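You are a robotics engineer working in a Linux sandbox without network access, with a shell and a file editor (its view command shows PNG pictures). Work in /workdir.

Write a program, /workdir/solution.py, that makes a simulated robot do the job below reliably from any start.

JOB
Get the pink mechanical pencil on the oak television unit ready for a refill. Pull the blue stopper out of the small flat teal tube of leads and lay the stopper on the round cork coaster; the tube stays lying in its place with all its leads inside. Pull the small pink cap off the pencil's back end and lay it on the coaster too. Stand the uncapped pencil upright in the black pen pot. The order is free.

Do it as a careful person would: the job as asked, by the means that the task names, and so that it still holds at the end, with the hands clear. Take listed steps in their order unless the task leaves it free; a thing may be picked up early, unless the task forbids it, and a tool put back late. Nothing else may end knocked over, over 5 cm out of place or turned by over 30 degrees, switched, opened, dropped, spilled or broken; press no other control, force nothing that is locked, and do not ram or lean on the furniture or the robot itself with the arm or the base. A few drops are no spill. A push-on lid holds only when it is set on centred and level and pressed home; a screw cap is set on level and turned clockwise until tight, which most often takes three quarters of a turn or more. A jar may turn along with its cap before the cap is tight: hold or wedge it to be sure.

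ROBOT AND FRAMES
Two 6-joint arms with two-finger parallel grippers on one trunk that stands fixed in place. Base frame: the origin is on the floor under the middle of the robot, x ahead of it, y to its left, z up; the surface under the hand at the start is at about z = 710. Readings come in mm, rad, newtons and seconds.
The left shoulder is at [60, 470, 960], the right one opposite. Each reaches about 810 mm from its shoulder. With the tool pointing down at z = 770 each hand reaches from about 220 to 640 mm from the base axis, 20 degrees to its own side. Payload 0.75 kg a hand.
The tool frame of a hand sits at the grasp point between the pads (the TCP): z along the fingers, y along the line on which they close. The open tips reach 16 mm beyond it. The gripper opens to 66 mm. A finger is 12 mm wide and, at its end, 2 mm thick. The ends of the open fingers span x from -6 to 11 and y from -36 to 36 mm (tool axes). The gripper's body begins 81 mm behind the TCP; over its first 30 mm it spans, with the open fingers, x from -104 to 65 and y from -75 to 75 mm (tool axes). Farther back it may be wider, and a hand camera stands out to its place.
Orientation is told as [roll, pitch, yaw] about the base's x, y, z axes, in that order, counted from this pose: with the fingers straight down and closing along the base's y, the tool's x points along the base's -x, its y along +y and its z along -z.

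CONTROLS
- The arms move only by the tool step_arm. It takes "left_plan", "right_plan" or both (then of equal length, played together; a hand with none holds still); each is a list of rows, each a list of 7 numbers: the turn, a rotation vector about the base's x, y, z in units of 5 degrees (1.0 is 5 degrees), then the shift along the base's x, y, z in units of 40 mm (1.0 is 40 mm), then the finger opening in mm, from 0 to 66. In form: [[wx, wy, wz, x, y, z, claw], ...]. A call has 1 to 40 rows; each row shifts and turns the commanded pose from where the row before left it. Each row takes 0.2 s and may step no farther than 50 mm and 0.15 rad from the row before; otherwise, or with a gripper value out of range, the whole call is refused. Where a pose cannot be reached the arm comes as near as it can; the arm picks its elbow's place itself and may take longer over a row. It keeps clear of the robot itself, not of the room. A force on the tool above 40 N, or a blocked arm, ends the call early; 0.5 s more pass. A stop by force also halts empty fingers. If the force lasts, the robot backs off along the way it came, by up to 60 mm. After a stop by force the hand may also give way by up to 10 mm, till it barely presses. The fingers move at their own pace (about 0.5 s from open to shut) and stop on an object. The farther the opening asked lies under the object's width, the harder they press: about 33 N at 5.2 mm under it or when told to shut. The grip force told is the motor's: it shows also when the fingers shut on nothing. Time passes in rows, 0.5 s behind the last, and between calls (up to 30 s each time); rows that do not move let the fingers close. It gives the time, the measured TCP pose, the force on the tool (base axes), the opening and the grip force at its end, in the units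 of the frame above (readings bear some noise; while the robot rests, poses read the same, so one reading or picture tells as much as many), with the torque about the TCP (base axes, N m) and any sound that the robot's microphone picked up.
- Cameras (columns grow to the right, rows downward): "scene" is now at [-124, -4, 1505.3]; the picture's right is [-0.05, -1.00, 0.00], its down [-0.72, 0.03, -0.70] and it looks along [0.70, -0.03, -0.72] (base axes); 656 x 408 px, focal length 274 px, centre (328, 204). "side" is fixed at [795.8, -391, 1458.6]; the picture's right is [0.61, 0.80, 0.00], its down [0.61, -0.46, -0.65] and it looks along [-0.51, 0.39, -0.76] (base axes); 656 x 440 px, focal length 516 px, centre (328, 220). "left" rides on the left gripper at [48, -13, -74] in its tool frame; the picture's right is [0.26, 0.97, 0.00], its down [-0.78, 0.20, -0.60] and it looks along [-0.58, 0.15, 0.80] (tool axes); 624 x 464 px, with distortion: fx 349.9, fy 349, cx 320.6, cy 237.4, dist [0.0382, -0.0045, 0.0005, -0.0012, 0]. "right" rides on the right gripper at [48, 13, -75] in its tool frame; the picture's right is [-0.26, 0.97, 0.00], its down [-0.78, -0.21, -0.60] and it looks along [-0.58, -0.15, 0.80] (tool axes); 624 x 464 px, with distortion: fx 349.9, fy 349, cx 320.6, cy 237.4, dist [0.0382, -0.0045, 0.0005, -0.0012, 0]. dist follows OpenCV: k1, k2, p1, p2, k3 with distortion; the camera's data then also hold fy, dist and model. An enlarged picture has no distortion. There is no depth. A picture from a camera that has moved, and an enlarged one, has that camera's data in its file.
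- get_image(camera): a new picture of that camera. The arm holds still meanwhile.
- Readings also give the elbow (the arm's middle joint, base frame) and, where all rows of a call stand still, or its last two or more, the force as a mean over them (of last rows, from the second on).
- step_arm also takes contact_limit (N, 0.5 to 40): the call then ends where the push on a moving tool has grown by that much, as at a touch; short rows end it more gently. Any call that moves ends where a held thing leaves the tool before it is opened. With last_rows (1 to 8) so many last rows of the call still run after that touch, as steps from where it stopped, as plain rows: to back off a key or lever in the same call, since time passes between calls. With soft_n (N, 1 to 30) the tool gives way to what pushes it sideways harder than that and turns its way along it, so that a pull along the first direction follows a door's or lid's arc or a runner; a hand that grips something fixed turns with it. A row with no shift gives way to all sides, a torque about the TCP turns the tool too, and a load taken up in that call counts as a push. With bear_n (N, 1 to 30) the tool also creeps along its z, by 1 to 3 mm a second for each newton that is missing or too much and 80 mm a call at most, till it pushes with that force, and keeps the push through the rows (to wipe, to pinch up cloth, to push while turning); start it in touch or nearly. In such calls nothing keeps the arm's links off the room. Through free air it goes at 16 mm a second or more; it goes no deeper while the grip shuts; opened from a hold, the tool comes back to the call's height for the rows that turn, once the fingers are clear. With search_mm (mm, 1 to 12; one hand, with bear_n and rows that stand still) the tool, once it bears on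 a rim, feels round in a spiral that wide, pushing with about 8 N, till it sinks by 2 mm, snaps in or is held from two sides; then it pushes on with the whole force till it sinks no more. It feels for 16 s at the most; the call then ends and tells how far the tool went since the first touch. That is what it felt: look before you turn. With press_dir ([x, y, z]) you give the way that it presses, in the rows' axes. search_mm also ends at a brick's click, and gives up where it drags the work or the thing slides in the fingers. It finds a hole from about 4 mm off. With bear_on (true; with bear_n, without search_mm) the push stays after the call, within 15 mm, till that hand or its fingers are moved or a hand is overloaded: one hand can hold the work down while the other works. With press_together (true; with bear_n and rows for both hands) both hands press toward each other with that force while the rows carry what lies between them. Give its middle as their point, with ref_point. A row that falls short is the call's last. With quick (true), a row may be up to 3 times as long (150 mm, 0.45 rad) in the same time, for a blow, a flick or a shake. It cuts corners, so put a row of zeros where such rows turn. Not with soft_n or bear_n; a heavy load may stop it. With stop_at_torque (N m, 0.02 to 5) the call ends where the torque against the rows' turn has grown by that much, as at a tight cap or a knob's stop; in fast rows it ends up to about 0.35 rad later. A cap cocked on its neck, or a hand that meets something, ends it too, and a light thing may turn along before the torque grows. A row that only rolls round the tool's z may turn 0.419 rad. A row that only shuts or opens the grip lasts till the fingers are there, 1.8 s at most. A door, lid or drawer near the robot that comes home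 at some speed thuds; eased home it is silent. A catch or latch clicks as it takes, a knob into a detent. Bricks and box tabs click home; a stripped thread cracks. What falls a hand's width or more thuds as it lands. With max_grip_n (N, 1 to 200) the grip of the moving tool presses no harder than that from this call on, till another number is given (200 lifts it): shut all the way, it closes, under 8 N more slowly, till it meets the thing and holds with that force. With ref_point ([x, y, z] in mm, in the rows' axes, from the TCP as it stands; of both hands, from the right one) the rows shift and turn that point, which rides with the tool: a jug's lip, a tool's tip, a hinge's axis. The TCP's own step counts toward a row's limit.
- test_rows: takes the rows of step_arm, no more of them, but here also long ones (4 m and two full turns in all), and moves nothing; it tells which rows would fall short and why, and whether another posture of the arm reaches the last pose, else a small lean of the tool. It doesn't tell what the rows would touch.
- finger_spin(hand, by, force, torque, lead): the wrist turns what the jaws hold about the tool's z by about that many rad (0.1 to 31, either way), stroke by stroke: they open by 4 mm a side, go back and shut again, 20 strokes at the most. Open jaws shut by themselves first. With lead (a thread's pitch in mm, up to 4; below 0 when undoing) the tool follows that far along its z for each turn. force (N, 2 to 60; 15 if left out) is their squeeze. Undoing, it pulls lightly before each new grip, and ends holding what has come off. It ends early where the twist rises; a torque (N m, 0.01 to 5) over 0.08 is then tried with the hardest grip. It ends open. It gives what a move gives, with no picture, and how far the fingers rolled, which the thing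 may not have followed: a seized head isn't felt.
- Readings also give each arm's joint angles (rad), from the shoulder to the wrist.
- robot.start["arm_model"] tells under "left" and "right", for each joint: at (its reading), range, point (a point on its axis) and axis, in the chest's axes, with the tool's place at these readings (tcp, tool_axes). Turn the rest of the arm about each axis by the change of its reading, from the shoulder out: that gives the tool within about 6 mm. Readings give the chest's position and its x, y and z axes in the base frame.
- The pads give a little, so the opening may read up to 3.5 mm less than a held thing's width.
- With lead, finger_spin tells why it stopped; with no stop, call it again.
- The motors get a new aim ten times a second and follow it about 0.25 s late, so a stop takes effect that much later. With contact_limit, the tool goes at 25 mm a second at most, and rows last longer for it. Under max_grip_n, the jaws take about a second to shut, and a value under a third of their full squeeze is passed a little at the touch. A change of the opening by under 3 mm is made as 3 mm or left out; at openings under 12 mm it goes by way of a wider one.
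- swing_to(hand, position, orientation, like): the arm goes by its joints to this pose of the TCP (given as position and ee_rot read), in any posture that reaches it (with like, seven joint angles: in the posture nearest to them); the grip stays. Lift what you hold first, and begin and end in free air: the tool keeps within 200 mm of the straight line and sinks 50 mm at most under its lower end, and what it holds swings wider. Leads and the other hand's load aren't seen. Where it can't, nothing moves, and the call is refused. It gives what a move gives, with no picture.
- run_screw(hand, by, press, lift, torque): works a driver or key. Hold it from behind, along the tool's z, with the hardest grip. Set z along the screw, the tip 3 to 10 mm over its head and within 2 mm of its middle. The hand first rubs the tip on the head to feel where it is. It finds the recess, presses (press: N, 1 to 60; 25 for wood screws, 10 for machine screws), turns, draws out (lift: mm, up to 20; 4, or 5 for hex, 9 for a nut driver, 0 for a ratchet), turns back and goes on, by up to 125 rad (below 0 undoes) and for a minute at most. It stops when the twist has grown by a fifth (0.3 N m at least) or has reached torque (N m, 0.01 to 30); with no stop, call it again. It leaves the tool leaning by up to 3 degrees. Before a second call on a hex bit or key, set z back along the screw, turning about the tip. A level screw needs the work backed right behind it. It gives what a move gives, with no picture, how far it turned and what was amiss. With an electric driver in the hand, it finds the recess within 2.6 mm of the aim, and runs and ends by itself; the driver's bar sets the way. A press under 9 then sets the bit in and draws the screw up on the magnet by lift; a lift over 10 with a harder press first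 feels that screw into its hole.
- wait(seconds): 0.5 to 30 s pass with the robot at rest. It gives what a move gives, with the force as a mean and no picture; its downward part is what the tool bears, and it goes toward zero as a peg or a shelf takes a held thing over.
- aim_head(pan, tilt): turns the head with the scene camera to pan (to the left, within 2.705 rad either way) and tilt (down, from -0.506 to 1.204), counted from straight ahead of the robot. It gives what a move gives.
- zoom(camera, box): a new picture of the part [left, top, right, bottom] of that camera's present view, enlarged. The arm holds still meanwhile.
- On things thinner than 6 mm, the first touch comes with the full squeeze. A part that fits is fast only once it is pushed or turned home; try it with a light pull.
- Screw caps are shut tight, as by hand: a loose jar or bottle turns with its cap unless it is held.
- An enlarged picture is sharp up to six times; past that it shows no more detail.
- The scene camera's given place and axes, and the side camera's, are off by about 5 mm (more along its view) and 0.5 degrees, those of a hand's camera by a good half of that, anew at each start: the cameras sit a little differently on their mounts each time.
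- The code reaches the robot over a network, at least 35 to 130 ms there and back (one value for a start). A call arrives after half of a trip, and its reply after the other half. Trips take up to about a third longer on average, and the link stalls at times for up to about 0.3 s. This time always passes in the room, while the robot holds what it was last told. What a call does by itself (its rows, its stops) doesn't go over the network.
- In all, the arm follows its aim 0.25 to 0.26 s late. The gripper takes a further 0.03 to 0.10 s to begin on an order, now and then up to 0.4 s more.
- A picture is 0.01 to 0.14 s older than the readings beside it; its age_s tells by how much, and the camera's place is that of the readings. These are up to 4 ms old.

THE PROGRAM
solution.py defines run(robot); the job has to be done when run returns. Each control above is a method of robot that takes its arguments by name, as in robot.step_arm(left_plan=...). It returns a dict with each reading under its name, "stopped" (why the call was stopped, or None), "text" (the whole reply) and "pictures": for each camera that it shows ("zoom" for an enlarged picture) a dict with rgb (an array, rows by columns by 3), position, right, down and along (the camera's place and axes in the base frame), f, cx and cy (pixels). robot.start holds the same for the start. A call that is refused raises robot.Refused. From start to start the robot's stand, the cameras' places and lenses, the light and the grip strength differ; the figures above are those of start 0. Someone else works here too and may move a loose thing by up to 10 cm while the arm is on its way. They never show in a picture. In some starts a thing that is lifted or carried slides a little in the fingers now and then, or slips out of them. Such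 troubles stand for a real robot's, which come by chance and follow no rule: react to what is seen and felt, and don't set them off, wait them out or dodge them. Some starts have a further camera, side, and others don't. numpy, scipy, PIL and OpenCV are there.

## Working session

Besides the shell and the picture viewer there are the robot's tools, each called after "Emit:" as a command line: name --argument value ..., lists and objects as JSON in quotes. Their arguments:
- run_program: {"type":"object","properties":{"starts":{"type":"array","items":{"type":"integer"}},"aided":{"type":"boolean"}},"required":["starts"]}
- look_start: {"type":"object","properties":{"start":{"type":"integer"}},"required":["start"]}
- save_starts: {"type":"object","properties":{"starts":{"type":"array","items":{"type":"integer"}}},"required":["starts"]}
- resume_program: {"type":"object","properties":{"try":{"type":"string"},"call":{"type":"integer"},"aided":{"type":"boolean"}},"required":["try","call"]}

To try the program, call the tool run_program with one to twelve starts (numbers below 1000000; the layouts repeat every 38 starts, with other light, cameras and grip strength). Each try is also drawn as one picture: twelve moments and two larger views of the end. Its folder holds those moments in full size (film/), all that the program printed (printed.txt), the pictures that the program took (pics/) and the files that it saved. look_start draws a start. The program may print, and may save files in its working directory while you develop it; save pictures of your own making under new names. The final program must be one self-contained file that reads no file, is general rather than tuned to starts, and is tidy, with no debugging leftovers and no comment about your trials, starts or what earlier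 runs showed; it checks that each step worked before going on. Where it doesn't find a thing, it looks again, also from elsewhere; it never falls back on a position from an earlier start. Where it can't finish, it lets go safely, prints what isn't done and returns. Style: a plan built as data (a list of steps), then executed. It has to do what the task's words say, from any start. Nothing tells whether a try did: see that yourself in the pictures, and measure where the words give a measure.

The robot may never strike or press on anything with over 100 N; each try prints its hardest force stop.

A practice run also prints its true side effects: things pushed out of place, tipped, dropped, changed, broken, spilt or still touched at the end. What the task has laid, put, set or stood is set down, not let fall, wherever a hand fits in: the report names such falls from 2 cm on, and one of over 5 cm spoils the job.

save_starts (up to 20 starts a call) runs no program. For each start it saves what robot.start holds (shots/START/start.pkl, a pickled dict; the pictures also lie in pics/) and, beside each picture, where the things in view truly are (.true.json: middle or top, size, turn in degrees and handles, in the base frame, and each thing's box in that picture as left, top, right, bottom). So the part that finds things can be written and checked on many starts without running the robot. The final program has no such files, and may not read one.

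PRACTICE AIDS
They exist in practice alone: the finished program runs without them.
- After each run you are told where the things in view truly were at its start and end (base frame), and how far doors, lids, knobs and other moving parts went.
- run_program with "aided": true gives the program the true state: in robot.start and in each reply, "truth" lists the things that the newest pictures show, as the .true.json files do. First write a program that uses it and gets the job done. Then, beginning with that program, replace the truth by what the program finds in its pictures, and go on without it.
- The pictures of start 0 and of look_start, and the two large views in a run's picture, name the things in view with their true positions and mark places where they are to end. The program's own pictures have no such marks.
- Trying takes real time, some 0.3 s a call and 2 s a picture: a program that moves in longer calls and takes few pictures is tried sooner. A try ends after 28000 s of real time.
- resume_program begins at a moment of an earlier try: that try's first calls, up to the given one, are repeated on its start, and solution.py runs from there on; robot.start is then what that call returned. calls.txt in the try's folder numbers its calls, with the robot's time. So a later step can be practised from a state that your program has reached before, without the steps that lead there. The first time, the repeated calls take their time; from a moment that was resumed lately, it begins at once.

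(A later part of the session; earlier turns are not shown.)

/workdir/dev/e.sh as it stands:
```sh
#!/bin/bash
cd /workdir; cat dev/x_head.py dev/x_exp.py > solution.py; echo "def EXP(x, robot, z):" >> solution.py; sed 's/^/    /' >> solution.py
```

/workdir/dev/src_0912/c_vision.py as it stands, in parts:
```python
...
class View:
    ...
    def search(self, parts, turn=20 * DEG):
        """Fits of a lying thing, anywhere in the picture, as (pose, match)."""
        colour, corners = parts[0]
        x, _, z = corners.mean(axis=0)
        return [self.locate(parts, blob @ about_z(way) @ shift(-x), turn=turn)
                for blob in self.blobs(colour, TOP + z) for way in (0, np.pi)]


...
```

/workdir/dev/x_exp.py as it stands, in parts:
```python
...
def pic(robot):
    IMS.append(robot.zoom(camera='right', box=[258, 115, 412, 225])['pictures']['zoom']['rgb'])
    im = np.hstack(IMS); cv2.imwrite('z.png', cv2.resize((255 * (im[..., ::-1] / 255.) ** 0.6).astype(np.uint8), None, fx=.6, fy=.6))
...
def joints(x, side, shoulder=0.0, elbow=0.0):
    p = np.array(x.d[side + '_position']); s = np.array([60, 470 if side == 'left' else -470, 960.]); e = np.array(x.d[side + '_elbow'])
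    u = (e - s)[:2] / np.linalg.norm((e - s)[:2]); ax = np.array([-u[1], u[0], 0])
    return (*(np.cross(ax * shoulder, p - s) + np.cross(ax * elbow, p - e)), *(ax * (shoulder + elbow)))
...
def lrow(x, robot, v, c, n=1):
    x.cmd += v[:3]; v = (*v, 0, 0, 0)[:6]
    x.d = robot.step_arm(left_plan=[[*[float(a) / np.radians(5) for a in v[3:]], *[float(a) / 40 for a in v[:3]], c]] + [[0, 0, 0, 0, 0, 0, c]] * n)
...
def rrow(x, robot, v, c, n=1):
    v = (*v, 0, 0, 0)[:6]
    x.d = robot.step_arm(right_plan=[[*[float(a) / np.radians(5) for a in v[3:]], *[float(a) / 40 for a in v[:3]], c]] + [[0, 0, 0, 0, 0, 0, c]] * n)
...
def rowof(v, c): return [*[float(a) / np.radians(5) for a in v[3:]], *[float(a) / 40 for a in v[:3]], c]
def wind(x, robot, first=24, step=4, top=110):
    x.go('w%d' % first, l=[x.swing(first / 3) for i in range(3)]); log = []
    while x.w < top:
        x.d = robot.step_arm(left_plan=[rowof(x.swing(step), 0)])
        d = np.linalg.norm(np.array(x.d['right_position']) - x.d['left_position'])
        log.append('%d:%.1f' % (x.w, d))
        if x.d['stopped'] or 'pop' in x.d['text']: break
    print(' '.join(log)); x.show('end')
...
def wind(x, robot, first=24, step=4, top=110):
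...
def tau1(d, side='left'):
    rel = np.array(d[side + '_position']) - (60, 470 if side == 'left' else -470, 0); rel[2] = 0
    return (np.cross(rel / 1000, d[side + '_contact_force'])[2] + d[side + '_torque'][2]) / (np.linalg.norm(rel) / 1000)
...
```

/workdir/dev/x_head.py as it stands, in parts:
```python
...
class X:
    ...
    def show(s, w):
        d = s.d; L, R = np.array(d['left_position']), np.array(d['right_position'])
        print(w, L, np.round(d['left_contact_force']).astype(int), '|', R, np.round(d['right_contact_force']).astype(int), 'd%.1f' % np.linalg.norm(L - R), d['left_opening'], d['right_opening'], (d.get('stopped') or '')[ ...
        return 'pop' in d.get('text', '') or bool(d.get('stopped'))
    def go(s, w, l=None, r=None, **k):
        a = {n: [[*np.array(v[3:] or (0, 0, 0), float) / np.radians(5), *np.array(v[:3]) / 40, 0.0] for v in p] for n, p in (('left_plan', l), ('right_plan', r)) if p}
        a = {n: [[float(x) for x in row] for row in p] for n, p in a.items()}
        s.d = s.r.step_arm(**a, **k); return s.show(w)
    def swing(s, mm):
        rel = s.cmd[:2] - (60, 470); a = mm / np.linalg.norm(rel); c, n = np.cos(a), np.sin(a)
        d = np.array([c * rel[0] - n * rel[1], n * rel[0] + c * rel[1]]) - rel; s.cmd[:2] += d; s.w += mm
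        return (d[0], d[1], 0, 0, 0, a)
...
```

Emit:
resume_program --try "084_start66" --call 100

```text
start 66: the program ran to its end; ended at 169 s after 11 calls; force stops 0; side effects: lead tube was pushed out of place; lead tube is still touched; picture: runs/096_start66/film.png
truly, at the start (base frame, mm): lead tube middle [465.0, 120.0, 713.0], turned -90.0 degrees; pink pencil button middle [519.0, -129.0, 715.0], slid to -0.0 (shut 0.0, open 3.0); mechanical pencil middle [520.0, -61.0, 716.0], turned 0.0 degrees; pen pot middle [640.0, -150.0, 759.0], turned -90.0 degrees; lead tube cap middle [430.0, 120.0, 713.0], turned -90.0 degrees; fine pencil lead middle [466.0, 118.0, 712.0], turned -90.0 degrees; coaster middle [610.0, 50.0, 713.0], turned -90.0 degrees
truly, at the end (base frame, mm): lead tube middle [485.0, 148.0, 713.0], turned -42.0 degrees; pink pencil button middle [519.0, -129.0, 715.0], slid to -0.0 (shut 0.0, open 3.0); mechanical pencil middle [520.0, -61.0, 716.0], turned 0.0 degrees; pen pot middle [640.0, -150.0, 759.0], turned -90.0 degrees; fine pencil lead middle [484.0, 143.0, 712.0], turned -42.0 degrees; fine pencil lead middle [481.0, 143.0, 712.0], turned -42.0 degrees; fine pencil lead middle [482.0, 143.0, 712.0], turned -42.0 degrees; fine pencil lead middle [482.0, 143.0, 712.0], turned -42.0 degrees; fine pencil lead middle [482.0, 142.0, 712.0], turned -42.0 degrees; fine pencil lead middle [483.0, 142.0, 712.0], turned -42.0 degrees; lead tube cap middle [462.0, 122.0, 714.0], turned -42.0 degrees; coaster middle [610.0, 50.0, 713.0], turned -90.0 degrees; book middle [442.0, 84.0, 487.0], turned -90.0 degrees; book middle [442.0, 48.0, 487.0], turned -90.0 degrees; book middle [442.0, 120.0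, 487.0], turned -90.0 degrees; book middle [442.0, 12.0, 487.0], turned -90.0 degrees
truly, parts that move: pink pencil button slides from 0 (shut) to 3 (open) mm: -0 at the start, -0 to -0 on the way, -0 at the end
start [478.1 130.6 728.7] [-2  2  3] | [417.   71.3 723.4] [ -5 -10   4] d85.3 11.2 11.0  
[45.2 40.5]
[-0.5  0.  -0.5] [-0.3  0.3 -0.6] [-0.4  0.3 -0.6] 21.9
shut [478.8 131.6 728.6] [-2  1  4] | [418.6  71.4 722.9] [ -6 -11  17] d85.3 11.2 11.2  
60:4.5,4.0 T20 l44 r-7,-19 | 72:4.4,4.0 T24 l47 r-7,-19
end [481.4 135.2 728.8] [  7 -36   1] | [422.2  73.5 722.9] [ 2 -1  6] d85.7 11.2 11.2  
y+ -85.9 -0.1 -5.6 T24 y-10.8 11.4   | y+ -139.4 -9.6 -5.5 T-4 y-21.1 0.0 (right hand): the held thing left the tool; the comma  |
```

```bash
cd /workdir; cat >> dev/x_exp.py <<'E'
def goto(x, robot, forward, up, c, p0, u):
    goal = p0 + forward * u + (0, 0, up); n = np.array([-u[1], u[0], 0])
    for i in range(40):
        e = goal - x.d['right_position']
        if abs(e @ u) < .6 and abs(e @ n) < .8 and abs(e[2]) < 1.2: break
        rrow(x, robot, (e @ u) * u * .5 / max(1, abs(e @ u) / 4) + (e @ n) * n * .3 + (0, 0, np.clip(e[2] * .6, -4, 4)), c, 1)
    m = np.array(x.d['right_position']) - p0; print(i, 'at %.1f %.1f %.1f' % (m @ u, m @ n, m[2]))
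def press(x, robot, forward, force):
    p0 = np.array(x.d['right_position']); u = np.array(x.d['left_position']) - p0; u[2] = 0; u /= np.linalg.norm(u); n = np.array([-u[1], u[0], 0])
    rrow(x, robot, (0, 0, 0), 22, 3); goto(x, robot, forward + 1, 10, 22, p0, u); rrow(x, robot, (0, 0, 0), 0, 4)
    for i in range(25):
        rrow(x, robot, joints(x, 'right', .01), 0, 1); m = np.array(x.d['right_position']) - p0; F = x.d['right_contact_force']
        if i % 3 == 0 or F[2] > force: print('%.1f %.1f %.1f F%.0f,%.0f' % (m @ u, m @ n, m[2], F @ u, F[2]), end=' | ')
        if F[2] > force or x.d['stopped']: break
    x.show('pressed')
E
dev/e.sh <<'E'
press(x, robot, 4, 31)
pic(robot)
wind(x, robot, 30, 6, 90)
E
```

```text
(no output)
```

Emit:
resume_program --try "084_start66" --call 100

```text
start 66: the program ran to its end; ended at 179 s after 22 calls; force stops 1, the hardest at 40 N; side effects: lead tube is still touched; picture: runs/097_start66/film.png
truly, at the start (base frame, mm): lead tube middle [465.0, 120.0, 713.0], turned -90.0 degrees; pink pencil button middle [519.0, -129.0, 715.0], slid to -0.0 (shut 0.0, open 3.0); mechanical pencil middle [520.0, -61.0, 716.0], turned 0.0 degrees; pen pot middle [640.0, -150.0, 759.0], turned -90.0 degrees; lead tube cap middle [430.0, 120.0, 713.0], turned -90.0 degrees; fine pencil lead middle [466.0, 118.0, 712.0], turned -90.0 degrees; coaster middle [610.0, 50.0, 713.0], turned -90.0 degrees
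truly, at the end (base frame, mm): lead tube middle [472.0, 130.0, 713.0], turned -45.0 degrees; pink pencil button middle [519.0, -129.0, 715.0], slid to -0.0 (shut 0.0, open 3.0); mechanical pencil middle [520.0, -61.0, 716.0], turned 0.0 degrees; pen pot middle [640.0, -150.0, 759.0], turned -90.0 degrees; fine pencil lead middle [471.0, 133.0, 712.0], turned -46.0 degrees; fine pencil lead middle [474.0, 131.0, 712.0], turned -46.0 degrees; fine pencil lead middle [472.0, 132.0, 712.0], turned -46.0 degrees; fine pencil lead middle [472.0, 130.0, 712.0], turned -46.0 degrees; fine pencil lead middle [469.0, 131.0, 712.0], turned -46.0 degrees; lead tube cap middle [447.0, 106.0, 713.0], turned -45.0 degrees; fine pencil lead middle [470.0, 129.0, 712.0], turned -46.0 degrees; coaster middle [610.0, 50.0, 713.0], turned -90.0 degrees; book middle [442.0, 84.0, 487.0], turned -90.0 degrees; book middle [442.0, 48.0, 487.0], turned -90.0 degrees; book middle [442.0, 120.0, 487.0], turned -90.0 degrees; book middle [442.0, 12.0, 487.0], turned -90.0 degrees
truly, parts that move: pink pencil button slides from 0 (shut) to 3 (open) mm: -0 at the start, -0 to -0 on the way, -0 at the end
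start [478.1 130.6 728.7] [-2  2  3] | [417.   71.3 723.4] [ -5 -10   4] d85.3 11.2 11.0  
[45.2 40.5]
8 at 4.8 -0.6 9.7
5.8 -0.1 10.6 F6,1 | 4.8 -1.5 5.9 F-15,13 | 5.4 -1.5 5.6 F-20,22 | pressed [479.  131.3 728.8] [-14   7   1] | [421.6  76.  729.4] [ 6 10 -2] d79.7 11.2 0.0 stopped in row 2 (right hand): the force on the tool passed its limit  
36:34.4,-0.2 T-0 l0 r2,0
end [499.9 159.2 728.6] [ 9 -6 -1] | [421.8  75.5 729.1] [ 4  8 -2] d114.5 11.2 0.0
```

```bash
cd /workdir; cat >> dev/x_exp.py <<'E'
def press(x, robot, forward, force):
    p0 = np.array(x.d['right_position']); u = np.array(x.d['left_position']) - p0; u[2] = 0; u /= np.linalg.norm(u); n = np.array([-u[1], u[0], 0])
    rrow(x, robot, (0, 0, 0), 22, 3); goto(x, robot, forward + 1, 10, 22, p0, u); rrow(x, robot, (0, 0, 0), 0, 4); F = np.zeros(3)
    for i in range(25):
        rrow(x, robot, joints(x, 'right', .009, np.clip(.004 - F @ u * .0006, -.004, .012) if i else 0), 0, 1); m = np.array(x.d['right_position']) - p0; F = np.array(x.d['right_contact_force'])
        if i % 3 == 0 or F[2] > force: print('%.1f %.1f %.1f F%.0f,%.0f' % (m @ u, m @ n, m[2], F @ u, F[2]), end=' | ')
        if F[2] > force or x.d['stopped']: break
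    x.show('pressed')
E
dev/e.sh <<'E'
press(x, robot, 4, 32)
pic(robot)
wind(x, robot, 24, 6, 90)
E
```

```text
(no output)
```

Emit:
resume_program --try "084_start66" --call 100

```text
start 66: the program ran to its end; ended at 191 s after 32 calls; force stops 0; side effects: lead tube is still touched; lead tube/cap is still touched; picture: runs/098_start66/film.png
truly, at the start (base frame, mm): lead tube middle [465.0, 120.0, 713.0], turned -90.0 degrees; pink pencil button middle [519.0, -129.0, 715.0], slid to -0.0 (shut 0.0, open 3.0); mechanical pencil middle [520.0, -61.0, 716.0], turned 0.0 degrees; pen pot middle [640.0, -150.0, 759.0], turned -90.0 degrees; lead tube cap middle [430.0, 120.0, 713.0], turned -90.0 degrees; fine pencil lead middle [466.0, 118.0, 712.0], turned -90.0 degrees; coaster middle [610.0, 50.0, 713.0], turned -90.0 degrees
truly, at the end (base frame, mm): lead tube middle [451.0, 107.0, 713.0], turned -47.0 degrees; pink pencil button middle [519.0, -129.0, 715.0], slid to -0.0 (shut 0.0, open 3.0); mechanical pencil middle [520.0, -61.0, 716.0], turned 0.0 degrees; pen pot middle [640.0, -150.0, 759.0], turned -90.0 degrees; fine pencil lead middle [451.0, 110.0, 712.0], turned -47.0 degrees; fine pencil lead middle [453.0, 107.0, 712.0], turned -47.0 degrees; fine pencil lead middle [451.0, 108.0, 712.0], turned -48.0 degrees; fine pencil lead middle [451.0, 106.0, 712.0], turned -47.0 degrees; fine pencil lead middle [449.0, 107.0, 712.0], turned -48.0 degrees; fine pencil lead middle [449.0, 105.0, 712.0], turned -48.0 degrees; coaster middle [610.0, 50.0, 713.0], turned -90.0 degrees; book middle [442.0, 120.0, 487.0], turned -90.0 degrees; book middle [442.0, 84.0, 487.0], turned -90.0 degrees; book middle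 [442.0, 48.0, 487.0], turned -90.0 degrees; book middle [442.0, 12.0, 487.0], turned -90.0 degrees; book middle [442.0, -24.0, 487.0], turned -90.0 degrees
truly, parts that move: pink pencil button slides from 0 (shut) to 3 (open) mm: -0 at the start, -0 to -0 on the way, -0 at the end
start [478.1 130.6 728.7] [-2  2  3] | [417.   71.3 723.4] [ -5 -10   4] d85.3 11.2 11.0  
[45.2 40.5]
8 at 4.8 -0.6 9.7
5.3 -0.1 10.3 F-5,3 | 3.1 -1.7 5.9 F-3,10 | 3.2 -1.7 5.8 F5,20 | 3.3 -2.1 5.7 F-9,32 | pressed [478.4 130.7 728.5] [-1  1  2] | [420.8  72.1 729.1] [-5 -7 32] d82.2 11.2 0.0  
30:0.4,0.1 T10 l26 r-2,0 | 36:1.1,0.9 T13 l28 r-2,-5 | 42:1.5,1.3 T15 l37 r-4,-5 | 48:2.3,1.3 T20 l37 r-6,-5 | 54:2.5,1.6 T22 l39 r-6,-5 | 60:2.7,1.7 T26 l39 r-7,-5 | 66:2.8,1.9 T23 l40 r-7,-5 | 72:3.0,2.1 T29 l40 r-9,-5 | 78:3.4,2.3 T31 l40 r-9,-5 | 84:5.1,2.9 T-1 l44 r-11,-5
end [480.5 135.8 728.4] [1 1 2] | [423.   74.  729.4] [1 0 0] d84.4 11.2 0.0 stopped in row 3 (left hand): the arm was blocked; the commanded pose
```

```bash
cd /workdir; dev/e.sh <<'E'
np.set_printoptions(precision=2)
q0 = np.array(x.d['left_joint angles'])
for k in range(7):
    x.d = robot.step_arm(left_plan=[rowof(x.swing(12), 0)] + [[0] * 7] * 4)
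    print(x.w, np.round(x.d['left_contact_force']), x.d['left_torque'], 'T%.0f' % -tau1(x.d), ((x.d['left_joint angles'] - q0) * 1000).round().astype(int), np.round(x.d['right_contact_force']), x.d['right_torque'])
    if x.d['stopped']: break
print(x.d['text'][:900])
E
```

```text
(no output)
```

Emit:
resume_program --try "084_start66" --call 100

```text
start 66: the program ran to its end; ended at 167 s after 7 calls; force stops 0; side effects: lead tube is still touched; lead tube/cap is still touched; picture: runs/099_start66/film.png
truly, at the start (base frame, mm): lead tube middle [465.0, 120.0, 713.0], turned -90.0 degrees; pink pencil button middle [519.0, -129.0, 715.0], slid to -0.0 (shut 0.0, open 3.0); mechanical pencil middle [520.0, -61.0, 716.0], turned 0.0 degrees; pen pot middle [640.0, -150.0, 759.0], turned -90.0 degrees; lead tube cap middle [430.0, 120.0, 713.0], turned -90.0 degrees; fine pencil lead middle [466.0, 118.0, 712.0], turned -90.0 degrees; coaster middle [610.0, 50.0, 713.0], turned -90.0 degrees
truly, at the end (base frame, mm): lead tube middle [453.0, 108.0, 716.0], turned -46.0 degrees; pink pencil button middle [519.0, -129.0, 715.0], slid to -0.0 (shut 0.0, open 3.0); mechanical pencil middle [520.0, -61.0, 716.0], turned 0.0 degrees; pen pot middle [640.0, -150.0, 759.0], turned -90.0 degrees; lead tube cap middle [428.0, 84.0, 718.0], turned -47.0 degrees; fine pencil lead middle [452.0, 111.0, 715.0], turned -47.0 degrees; fine pencil lead middle [455.0, 108.0, 715.0], turned -46.0 degrees; fine pencil lead middle [452.0, 109.0, 715.0], turned -47.0 degrees; fine pencil lead middle [453.0, 107.0, 715.0], turned -46.0 degrees; fine pencil lead middle [450.0, 108.0, 715.0], turned -47.0 degrees; fine pencil lead middle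 [450.0, 106.0, 715.0], turned -47.0 degrees; coaster middle [610.0, 50.0, 713.0], turned -90.0 degrees; book middle [442.0, 120.0, 487.0], turned -90.0 degrees; book middle [442.0, 84.0, 487.0], turned -90.0 degrees; book middle [442.0, 48.0, 487.0], turned -90.0 degrees; book middle [442.0, 12.0, 487.0], turned -90.0 degrees
truly, parts that move: pink pencil button slides from 0 (shut) to 3 (open) mm: -0 at the start, -0 to -0 on the way, -0 at the end
start [478.1 130.6 728.7] [-2  2  3] | [417.   71.3 723.4] [ -5 -10   4] d85.3 11.2 11.0  
[45.2 40.5]
12 [-10.  -1.   3.] [-0.02, -0.38, 0.11] T7 [-4  0  0  0  7  0 -2] [-3. -8.  3.] [-0.06, 0.05, -0.08]
24 [ 10. -16.   1.] [0.15, 0.45, -0.24] T7 [-11   0   0   5  23  -2  -5] [-0. -4.  2.] [-0.14, 0.01, 0.07]
36 [-27.  -0.   6.] [-0.06, -0.31, 0.1] T17 [-16   2   0   0  26   9   2] [2. 1. 0.] [-0.2, 0.1, -0.08]
48 [-18. -12.   6.] [0.0, 0.04, -0.04] T21 [-23   2   0   0  39   9   2] [ 4.  4. -1.] [-0.17, 0.06, -0.09]
60 [-13. -18.   3.] [0.02, 0.14, -0.12] T22 [-25   2   0   2  39   7   2] [ 6.  5. -1.] [-0.2, 0.06, -0.02]
72 [ -0. -30.   1.] [0.11, 0.37, -0.18] T24 [-25   2   0   5  40   3   2] [ 7.  8. -1.] [-0.28, 0.05, -0.09]
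84 [-11. -31.   2.] [0.02, 0.0, 0.02] T31 [-26   4   0   5  42   3   2] [ 6.  8. -2.] [-0.26, 0.08, -0.05]
clock: 167.0
left_position: [481.9, 136.0, 729.2]
left_ee_rot: [0.038, 0.442, 0.836]
left_contact_force: [-11.3, -31.0, 2.5]
left_mean force: [-10.85, -29.83, 1.9]
left_torque: [0.02, 0.0, 0.02]
left_opening: 11.2
left_grasp_force: 22.1
left_joint angles: [0.517, 1.079, 0.0, 0.979, 0.445, 1.258, 1.168]
left_elbow: [314.0, 324.9, 1050.0]
right_position: [422.2, 73.9, 728.2]
right_ee_rot: [0.012, 0.604, -2.429]
right_contact_force: [6.5, 7.7, -1.7]
right_mean force: [6.92, 7.88, -1.55]
right_torque: [-0.26, 0.08, -0.05]
right_opening: 11.0
right_grasp_force: 22.4
right_joint angles: [1.044, 1.068, 0.0, 1.063, -0.445, 0.473, -2.464]
right_elbow: [207.0, -218.1, 1052.0]
left joints allow a turn about the tool's z of: [4.189, -1.745]
chest position: [-0.1, -0.0, 960.1]
chest axes: [[1.0, 0.0, 0.0], [0.0, 1.0, 0.0], [0.0, 0.0, 1.0]]
head pan, tilt: [0.009, 0.983]
```

```bash
cd /workdir; cat >> dev/x_exp.py <<'E'
def lift_left(x, robot, h):
    z0 = x.d['left_position'][2]
    for i in range(14):
        e = z0 + h - x.d['left_position'][2]
        if e < .5: break
        lrow(x, robot, joints(x, 'left', -min(e, 4) * (.004 if i < 2 else .0016)), 0, 1)
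    x.show('left up')
E
dev/e.sh <<'E'
press(x, robot, 2.5, 32)
lift_left(x, robot, 4)
pic(robot)
wind(x, robot, 30, 8, 90)
E
```

```text
(no output)
```

Emit:
resume_program --try "084_start66" --call 100

```text
start 66: the program ran to its end; ended at 196 s after 38 calls; force stops 1, the hardest at 40 N; side effects: lead tube is still touched; picture: runs/100_start66/film.png
truly, at the start (base frame, mm): lead tube middle [465.0, 120.0, 713.0], turned -90.0 degrees; pink pencil button middle [519.0, -129.0, 715.0], slid to -0.0 (shut 0.0, open 3.0); mechanical pencil middle [520.0, -61.0, 716.0], turned 0.0 degrees; pen pot middle [640.0, -150.0, 759.0], turned -90.0 degrees; lead tube cap middle [430.0, 120.0, 713.0], turned -90.0 degrees; fine pencil lead middle [466.0, 118.0, 712.0], turned -90.0 degrees; coaster middle [610.0, 50.0, 713.0], turned -90.0 degrees
truly, at the end (base frame, mm): lead tube middle [474.0, 129.0, 715.0], turned -46.0 degrees; pink pencil button middle [519.0, -129.0, 715.0], slid to -0.0 (shut 0.0, open 3.0); mechanical pencil middle [520.0, -61.0, 716.0], turned 0.0 degrees; pen pot middle [640.0, -150.0, 759.0], turned -90.0 degrees; fine pencil lead middle [474.0, 133.0, 714.0], turned -46.0 degrees; fine pencil lead middle [476.0, 130.0, 714.0], turned -46.0 degrees; fine pencil lead middle [474.0, 131.0, 714.0], turned -47.0 degrees; fine pencil lead middle [474.0, 129.0, 714.0], turned -46.0 degrees; fine pencil lead middle [472.0, 130.0, 714.0], turned -47.0 degrees; fine pencil lead middle [472.0, 128.0, 714.0], turned -47.0 degrees; lead tube cap middle [450.0, 105.0, 714.0], turned -46.0 degrees; coaster middle [610.0, 50.0, 713.0], turned -90.0 degrees; book middle [442.0, 84.0, 487.0], turned -90.0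 degrees; book middle [442.0, 48.0, 487.0], turned -90.0 degrees; book middle [442.0, 120.0, 487.0], turned -90.0 degrees; book middle [442.0, 12.0, 487.0], turned -90.0 degrees
truly, parts that move: pink pencil button slides from 0 (shut) to 3 (open) mm: -0 at the start, -0 to -0 on the way, -0 at the end
start [478.1 130.6 728.7] [-2  2  3] | [417.   71.3 723.4] [ -5 -10   4] d85.3 11.2 11.0  
[45.2 40.5]
10 at 3.0 -0.4 9.8
4.2 -0.2 11.2 F-3,0 | 2.0 -1.7 7.2 F3,5 | 1.7 -2.4 5.8 F-2,14 | 1.9 -2.7 5.8 F-12,28 | 1.8 -2.7 5.8 F0,35 | pressed [478.3 130.6 728.5] [0 0 2] | [420.2  70.6 729.2] [ 0  0 35] d83.5 11.2 0.0  
left up [480.7 129.5 732.1] [ 18 -11  -9] | [421.   71.1 729.8] [2 3 1] d83.5 11.2 0.0  
38:35.5,0.0 T-2 l0 r0,0
end [502.3 158.2 732.2] [10 -6 -8] | [421.   71.1 729.8] [1 2 0] d119.2 11.2 0.0
```

```bash
cd /workdir; cat >> dev/x_exp.py <<'E'
def press_on(x, robot, force, rate=.005):
    p0 = np.array(x.d['right_position']); u = np.array(x.d['left_position']) - p0; u[2] = 0; u /= np.linalg.norm(u); F = np.array(x.d['right_contact_force'])
    for i in range(25):
        rrow(x, robot, joints(x, 'right', rate, np.clip(rate * .45 - F @ u * .0004, -.004, .012)), 0, 1); F = np.array(x.d['right_contact_force'])
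        if F[2] > force or x.d['stopped']: break
    x.show('pressed')
E
dev/e.sh <<'E'
press(x, robot, 2.5, 12)
lift_left(x, robot, 4)
press_on(x, robot, 28)
pic(robot)
wind(x, robot, 30, 8, 90)
E
```

```text
(no output)
```

Emit:
resume_program --try "084_start66" --call 100

```text
start 66: the program ran to its end; ended at 202 s after 44 calls; force stops 0; side effects: lead tube is still touched; lead tube/cap is still touched; picture: runs/101_start66/film.png
truly, at the start (base frame, mm): lead tube middle [465.0, 120.0, 713.0], turned -90.0 degrees; pink pencil button middle [519.0, -129.0, 715.0], slid to -0.0 (shut 0.0, open 3.0); mechanical pencil middle [520.0, -61.0, 716.0], turned 0.0 degrees; pen pot middle [640.0, -150.0, 759.0], turned -90.0 degrees; lead tube cap middle [430.0, 120.0, 713.0], turned -90.0 degrees; fine pencil lead middle [466.0, 118.0, 712.0], turned -90.0 degrees; coaster middle [610.0, 50.0, 713.0], turned -90.0 degrees
truly, at the end (base frame, mm): lead tube middle [453.0, 106.0, 718.0], turned -49.0 degrees; pink pencil button middle [519.0, -129.0, 715.0], slid to -0.0 (shut 0.0, open 3.0); mechanical pencil middle [520.0, -61.0, 716.0], turned 0.0 degrees; pen pot middle [640.0, -150.0, 759.0], turned -90.0 degrees; lead tube cap middle [427.0, 83.0, 714.0], turned -49.0 degrees; fine pencil lead middle [453.0, 109.0, 717.0], turned -50.0 degrees; fine pencil lead middle [455.0, 106.0, 717.0], turned -50.0 degrees; fine pencil lead middle [453.0, 107.0, 717.0], turned -51.0 degrees; fine pencil lead middle [453.0, 105.0, 717.0], turned -50.0 degrees; fine pencil lead middle [451.0, 106.0, 717.0], turned -50.0 degrees; fine pencil lead middle [451.0, 104.0, 717.0], turned -51.0 degrees; coaster middle [610.0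, 50.0, 713.0], turned -90.0 degrees; book middle [442.0, 84.0, 487.0], turned -90.0 degrees; book middle [442.0, 48.0, 487.0], turned -90.0 degrees; book middle [442.0, 120.0, 487.0], turned -90.0 degrees; book middle [442.0, 12.0, 487.0], turned -90.0 degrees
truly, parts that move: pink pencil button slides from 0 (shut) to 3 (open) mm: -0 at the start, -0 to -0 on the way, -0 at the end
start [478.1 130.6 728.7] [-2  2  3] | [417.   71.3 723.4] [ -5 -10   4] d85.3 11.2 11.0  
[45.2 40.5]
10 at 3.0 -0.4 9.8
4.2 -0.2 11.2 F-3,0 | 2.0 -1.7 7.2 F3,5 | 1.7 -2.2 6.0 F-21,15 | pressed [478.2 130.5 728.7] [1 1 3] | [419.8  70.9 729.4] [-11 -19  15] d83.4 11.2 0.0  
left up [479.7 129.2 733.2] [  6  -3 -11] | [420.7  71.  729.4] [ -7 -11  13] d83.0 11.2 0.0  
pressed [480.6 128.5 736. ] [ 9 -5 -9] | [421.3  70.6 729.4] [ -7 -16  30] d83.1 11.2 0.0  
38:0.9,0.4 T17 l33 r-2,2 | 46:1.3,0.6 T18 l35 r-3,2 | 54:2.0,0.7 T21 l37 r-3,2 | 62:2.3,1.1 T26 l37 r-3,0 | 70:2.7,1.4 T29 l37 r-5,0 | 78:3.6,1.5 T25 l37 r-5,0 | 86:5.8,2.1 T-3 l39 r-7,-2
end [483.3 134.  737.7] [3 1 1] | [423.9  70.9 729.6] [ 4  7 -1] d87.0 11.2 0.0 stopped in row 3 (left hand): the arm was blocked; the commanded pose
```

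```bash
cd /workdir; python3 - <<'E'
import glob,re
rows={}
for f in sorted(glob.glob('runs/*/trace.txt')):
    L=open(f).read().split('\n')
    s=int(f.split('start')[1].split('/')[0])
    if s<40: continue
    for i,l in enumerate(L):
        if 'PULL lead' in l:
            e=[x for x in L[i:] if 'heard: pop' in x or 'TROUBLE' in x]
            if not e: continue
            e=e[0]; n=(int(e.split()[0][1:])-int(l.split()[0][1:]))
            tk=[[x for x in L[:i] if 'TAKE '+a in x] for a in ('left','right')]
            if not all(tk): continue
            tl,tr=tk[0][-1],tk[1][-1]
            cl=[x for x in L[:i] if 'claw r' in x or 'claw right' in x]
            g=cl[-1].split('->')[1].split()[:2] if cl else ''
            pos=re.search(r'\((.*?)\)',tr).group(1).split(',')
            lean=lambda t:' '.join(re.findall(r'[xfl]-?\d+',t.split(')')[1].split('[')[0]))
            rows.setdefault(s,f[5:8]+' %s%d (%s,%s,%s) L %s R %s %s'%('p' if 'pop' in e else 'x',n,pos[0][:3],pos[1].split('.')[0],pos[3].split('.')[0],lean(tl),lean(tr),' '.join(g))); break
for s,v in sorted(rows.items()): print(s,v)
E
```

```text
40 011 p8 (433,129,-135) L x-24 f0 l28 R x39 f180 l34 11.0 32.6
41 011 p10 (453,113,-140) L x-24 f0 l21 R x39 f180 l34 11.3 23.8
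42 011 x21 (436,124,-139) L x-24 f0 l28 R x39 f180 l34 11.1 33.3
43 011 x20 (444,162,-135) L x-24 f0 l21 R x39 f0 l-50 11.2 32.0
44 011 p9 (431,97,-132) L x-24 f0 l21 R x39 f180 l34 10.9 32.9
45 011 p11 (431,117,-143) L x-24 f0 l21 R x39 f180 l34 11.0 25.5
48 013 p10 (431,126,-134) L x-24 f0 l28 R x41 f180 l34 10.9 33.0
49 013 p9 (427,125,-139) L x-24 f0 l21 R x41 f180 l34 10.9 33.1
50 029 p12 (419,114,-139) L x-24 f0 l28 R x40 f180 l34 10.9 33.3
51 029 p9 (431,127,-135) L x-24 f0 l21 R x40 f180 l34 11.2 21.7
52 029 x14 (433,95,-135) L x-24 f0 l21 R x40 f180 l34 11.1 26.0
53 029 p10 (434,112,-139) L x-24 f0 l21 R x40 f180 l34 10.9 32.5
54 029 p10 (421,121,-139) L x-24 f0 l28 R x40 f180 l34 10.8 32.8
55 029 x15 (431,127,-135) L x-24 f0 l28 R x40 f180 l34 10.9 29.7
56 029 p10 (399,127,-134) L x-24 f0 l28 R x40 f180 l34 10.8 33.3
57 029 x15 (437,116,-139) L x-24 f0 l21 R x40 f180 l34 10.8 33.5
58 029 x15 (417,123,-140) L x-24 f0 l28 R x40 f180 l34 10.8 32.5
59 029 p8 (432,128,-134) L x-24 f0 l28 R x40 f180 l34 11.1 25.2
60 029 x15 (463,127,-135) L x-24 f0 l21 R x40 f180 l34 10.8 29.7
64 084 x12 (493,95,-115) L x-24 f0 l28 R x39 f180 l34 11.0 23.9
66 084 x12 (459,110,-139) L x-24 f0 l21 R x39 f180 l34 11.0 22.2
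```

```bash
cd /workdir; tail -12 runs/101_start66/calls.txt | tr '\n' ';'; dev/e.sh <<'E'
wind(x, robot, 48, 12, 60)
x.d = robot.step_arm(left_plan=[rowof(x.swing(30), 0), rowof(x.swing(30), 0)]); x.show('jerk'); print(x.d['text'][-200:])
E
```

```text
133 190.7 s step_arm;134 191.7 s step_arm;135 192.7 s step_arm;136 192.8 s zoom;137 194.0 s step_arm;138 195.2 s step_arm;139 196.4 s step_arm;140 197.6 s step_arm;141 198.8 s step_arm;142 200.0 s step_arm;143 201.2 s step_arm;144 202.4 s step_arm;
```

Emit:
resume_program --try "101_start66" --call 136

```text
start 66: the program ran to its end; ended at 197 s after 3 calls; force stops 0; side effects: lead tube/cap is still touched; picture: runs/102_start66/film.png
truly, at the start (base frame, mm): lead tube middle [465.0, 120.0, 713.0], turned -90.0 degrees; pink pencil button middle [519.0, -129.0, 715.0], slid to -0.0 (shut 0.0, open 3.0); mechanical pencil middle [520.0, -61.0, 716.0], turned 0.0 degrees; pen pot middle [640.0, -150.0, 759.0], turned -90.0 degrees; lead tube cap middle [430.0, 120.0, 713.0], turned -90.0 degrees; fine pencil lead middle [466.0, 118.0, 712.0], turned -90.0 degrees; coaster middle [610.0, 50.0, 713.0], turned -90.0 degrees
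truly, at the end (base frame, mm): lead tube middle [452.0, 105.0, 713.0], turned -49.0 degrees; pink pencil button middle [519.0, -129.0, 715.0], slid to -0.0 (shut 0.0, open 3.0); mechanical pencil middle [520.0, -61.0, 716.0], turned 0.0 degrees; pen pot middle [640.0, -150.0, 759.0], turned -90.0 degrees; fine pencil lead middle [449.0, 104.0, 712.0], turned -49.0 degrees; fine pencil lead middle [450.0, 106.0, 712.0], turned -49.0 degrees; fine pencil lead middle [451.0, 104.0, 712.0], turned -49.0 degrees; fine pencil lead middle [452.0, 107.0, 712.0], turned -49.0 degrees; fine pencil lead middle [454.0, 105.0, 712.0], turned -49.0 degrees; fine pencil lead middle [452.0, 108.0, 712.0], turned -49.0 degrees; coaster middle [610.0, 50.0, 713.0], turned -90.0 degrees; book middle [442.0, 84.0, 487.0], turned -90.0 degrees; book middle [442.0, 48.0, 487.0], turned -90.0 degrees; book middle [442.0, 120.0, 487.0], turned -90.0 degrees; book middle [442.0, 12.0, 487.0], turned -90.0 degrees; book middle [442.0, -24.0, 487.0], turned -90.0 degrees
truly, parts that move: pink pencil button slides from 0 (shut) to 3 (open) mm: -0 at the start, -0 to -0 on the way, -0 at the end
start [480.5 128.5 735.8] [ 11  -6 -10] | [421.3  70.4 729.5] [ -8 -17  30] d83.2 11.2 0.0  
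[44.2 41.3]
60:55.4,0.5 T-1 l7 r-3,2
end [514.1 173.4 739.7] [ 9 -5 -1] | [421.6  70.8 729.4] [4 6 0] d138.5 0.7 0.0  
jerk [542.9 223.5 738.7] [16 -5 -1] | [421.6  70.8 729.4] [3 7 0] d195.2 0.7 0.0  
51.1]
left joints allow a turn about the tool's z of: [4.189, -1.745]
chest position: [-0.1, -0.0, 960.1]
chest axes: [[1.0, 0.0, 0.0], [0.0, 1.0, 0.0], [0.0, 0.0, 1.0]]
head pan, tilt: [0.009, 0.983]
```

```bash
cd /workdir; dev/e.sh <<'E'
wind(x, robot, 30, 8, 60)
x.d = robot.step_arm(left_plan=[rowof(x.swing(20), 0) for i in range(3)]); x.show('jerk'); print(x.d['text'][-200:] if 'pop' in x.d['text'] else '')
E
```

```text
(no output)
```

Emit:
resume_program --try "101_start66" --call 136

```text
start 66: the program ran to its end; ended at 200 s after 6 calls; force stops 0; side effects: lead tube is still touched; lead tube/cap is still touched; picture: runs/103_start66/film.png
truly, at the start (base frame, mm): lead tube middle [465.0, 120.0, 713.0], turned -90.0 degrees; pink pencil button middle [519.0, -129.0, 715.0], slid to -0.0 (shut 0.0, open 3.0); mechanical pencil middle [520.0, -61.0, 716.0], turned 0.0 degrees; pen pot middle [640.0, -150.0, 759.0], turned -90.0 degrees; lead tube cap middle [430.0, 120.0, 713.0], turned -90.0 degrees; fine pencil lead middle [466.0, 118.0, 712.0], turned -90.0 degrees; coaster middle [610.0, 50.0, 713.0], turned -90.0 degrees
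truly, at the end (base frame, mm): lead tube middle [454.0, 105.0, 719.0], turned -49.0 degrees; pink pencil button middle [519.0, -129.0, 715.0], slid to -0.0 (shut 0.0, open 3.0); mechanical pencil middle [520.0, -61.0, 716.0], turned 0.0 degrees; pen pot middle [640.0, -150.0, 759.0], turned -90.0 degrees; lead tube cap middle [429.0, 83.0, 714.0], turned -49.0 degrees; fine pencil lead middle [453.0, 108.0, 718.0], turned -50.0 degrees; fine pencil lead middle [456.0, 105.0, 718.0], turned -50.0 degrees; fine pencil lead middle [453.0, 106.0, 718.0], turned -51.0 degrees; fine pencil lead middle [454.0, 104.0, 718.0], turned -50.0 degrees; fine pencil lead middle [451.0, 103.0, 717.0], turned -51.0 degrees; fine pencil lead middle [451.0, 105.0, 717.0], turned -50.0 degrees; coaster middle [610.0, 50.0, 713.0], turned -90.0 degrees; book middle [442.0, 84.0, 487.0], turned -90.0 degrees; book middle [442.0, 48.0, 487.0], turned -90.0 degrees; book middle [442.0, 120.0, 487.0], turned -90.0 degrees; book middle [442.0, 12.0, 487.0], turned -90.0 degrees
truly, parts that move: pink pencil button slides from 0 (shut) to 3 (open) mm: -0 at the start, -0 to -0 on the way, -0 at the end
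start [480.6 128.3 735.9] [ 10  -5 -11] | [421.4  70.5 729.5] [ -8 -17  30] d83.0 11.2 0.0  
[44.2 41.3]
38:1.1,0.4 T16 l30 r-2,2 | 46:1.6,0.8 T17 l33 r-3,2 | 54:1.9,0.9 T21 l35 r-3,2 | 62:2.3,1.2 T24 l37 r-3,0
end [481.5 130.7 737.4] [-12 -21 -10] | [423.1  70.5 729.3] [-1 -6 26] d84.3 11.2 0.0  
jerk [484.6 133.9 739.1] [3 2 1] | [423.7  71.  729.4] [-3 -6  3] d88.1 11.2 0.0 stopped in row 3 (left hand): the arm was blocked; the commanded pose
```

```bash
cd /workdir; cat >> dev/x_exp.py <<'E'
def tugrow(x, share=1.0, rise=24):
    u = np.array(x.d['right_position']) - x.d['left_position']; u[2] = 0; u /= np.linalg.norm(u); ax = np.cross(u, (0, 0, 1))
    return rowof(np.array([*(120 * u + (0, 0, rise)), *(0.19 * ax)]) * share, 0)
E
dev/e.sh <<'E'
pic(robot)
x.go('push', l=[x.swing(-12), x.swing(-12)])
x.d = robot.step_arm(left_plan=[rowof(x.swing(110), 0)], right_plan=[tugrow(x, 1.15, 12)], quick=True); x.show('tug')
E
```

```text
(no output)
```

Emit:
resume_program --try "039_start55" --call 94

```text
start 55: the program ran to its end; ended at 142 s after 3 calls; force stops 0; side effects: lead tube is still touched; picture: runs/104_start55/film.png
truly, at the start (base frame, mm): lead tube middle [465.0, 170.0, 713.0], turned -90.0 degrees; pink pencil button middle [519.0, -79.0, 715.0], slid to -0.0 (shut 0.0, open 3.0); mechanical pencil middle [520.0, -11.0, 716.0], turned 0.0 degrees; pen pot middle [640.0, -100.0, 759.0], turned -90.0 degrees; lead tube cap middle [430.0, 170.0, 713.0], turned -90.0 degrees; coaster middle [610.0, 100.0, 713.0], turned -90.0 degrees
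truly, at the end (base frame, mm): lead tube middle [470.0, 186.0, 715.0], turned -35.0 degrees; pink pencil button middle [519.0, -79.0, 715.0], slid to -0.0 (shut 0.0, open 3.0); mechanical pencil middle [520.0, -11.0, 716.0], turned 0.0 degrees; pen pot middle [640.0, -100.0, 759.0], turned -90.0 degrees; fine pencil lead middle [468.0, 181.0, 714.0], turned -35.0 degrees; fine pencil lead middle [468.0, 181.0, 714.0], turned -35.0 degrees; fine pencil lead middle [467.0, 181.0, 714.0], turned -35.0 degrees; fine pencil lead middle [466.0, 182.0, 714.0], turned -34.0 degrees; fine pencil lead middle [469.0, 180.0, 714.0], turned -35.0 degrees; fine pencil lead middle [469.0, 180.0, 714.0], turned -35.0 degrees; lead tube cap middle [451.0, 158.0, 716.0], turned -35.0 degrees; coaster middle [610.0, 100.0, 713.0], turned -90.0 degrees; book middle [442.0, 170.0, 487.0], turned -90.0 degrees; book middle [442.0, 134.0, 487.0], turned -90.0 degrees; book middle [442.0, 98.0, 487.0], turned -90.0 degrees; book middle [442.0, 26.0, 487.0], turned -90.0 degrees
truly, parts that move: pink pencil button slides from 0 (shut) to 3 (open) mm: -0 at the start, -0 to -0 on the way, -0 at the end
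start [456.3 152.5 724.8] [0 0 1] | [391.1  98.6 723.7] [ 0 -1 -1] d84.6 11.2 10.9  
[43.8 50.9]
push [455.8 151.7 724.8] [14  7  1] | [390.7  98.5 723.7] [ 0 -2  1] d84.1 11.2 10.9  
tug [495.  219.  724.7] [-11   4   0] | [290.3  11.5 730.4] [ 1  3 -1] d291.5 11.2 0.0 stopped in row 1 (right hand): the held thing left the tool; the comma
```

```bash
cd /workdir && ./build.sh final && wc -l solution.py && diff solution.py dev/final_v1.py && echo same; ls; cat build.sh
```

```text
1230 lines
1230 solution.py
same
build.sh
dev
pics
runs
shots
solution.py
src
start0
#!/bin/bash
cd /workdir
python3 - "$@" <<'P'
import glob,sys
s='\n\n\n'.join(open(f).read().strip('\n') for f in sorted(glob.glob('src/*.py')))+'\n'
if 'final' not in sys.argv: s+=open('dev/tail.py').read()
for a in sys.argv[1:]:
    if a.endswith('.py'): s+=open(a).read()
compile(s,'solution.py','exec'); open('solution.py','w').write(s); print(s.count('\n'),'lines')
P
```

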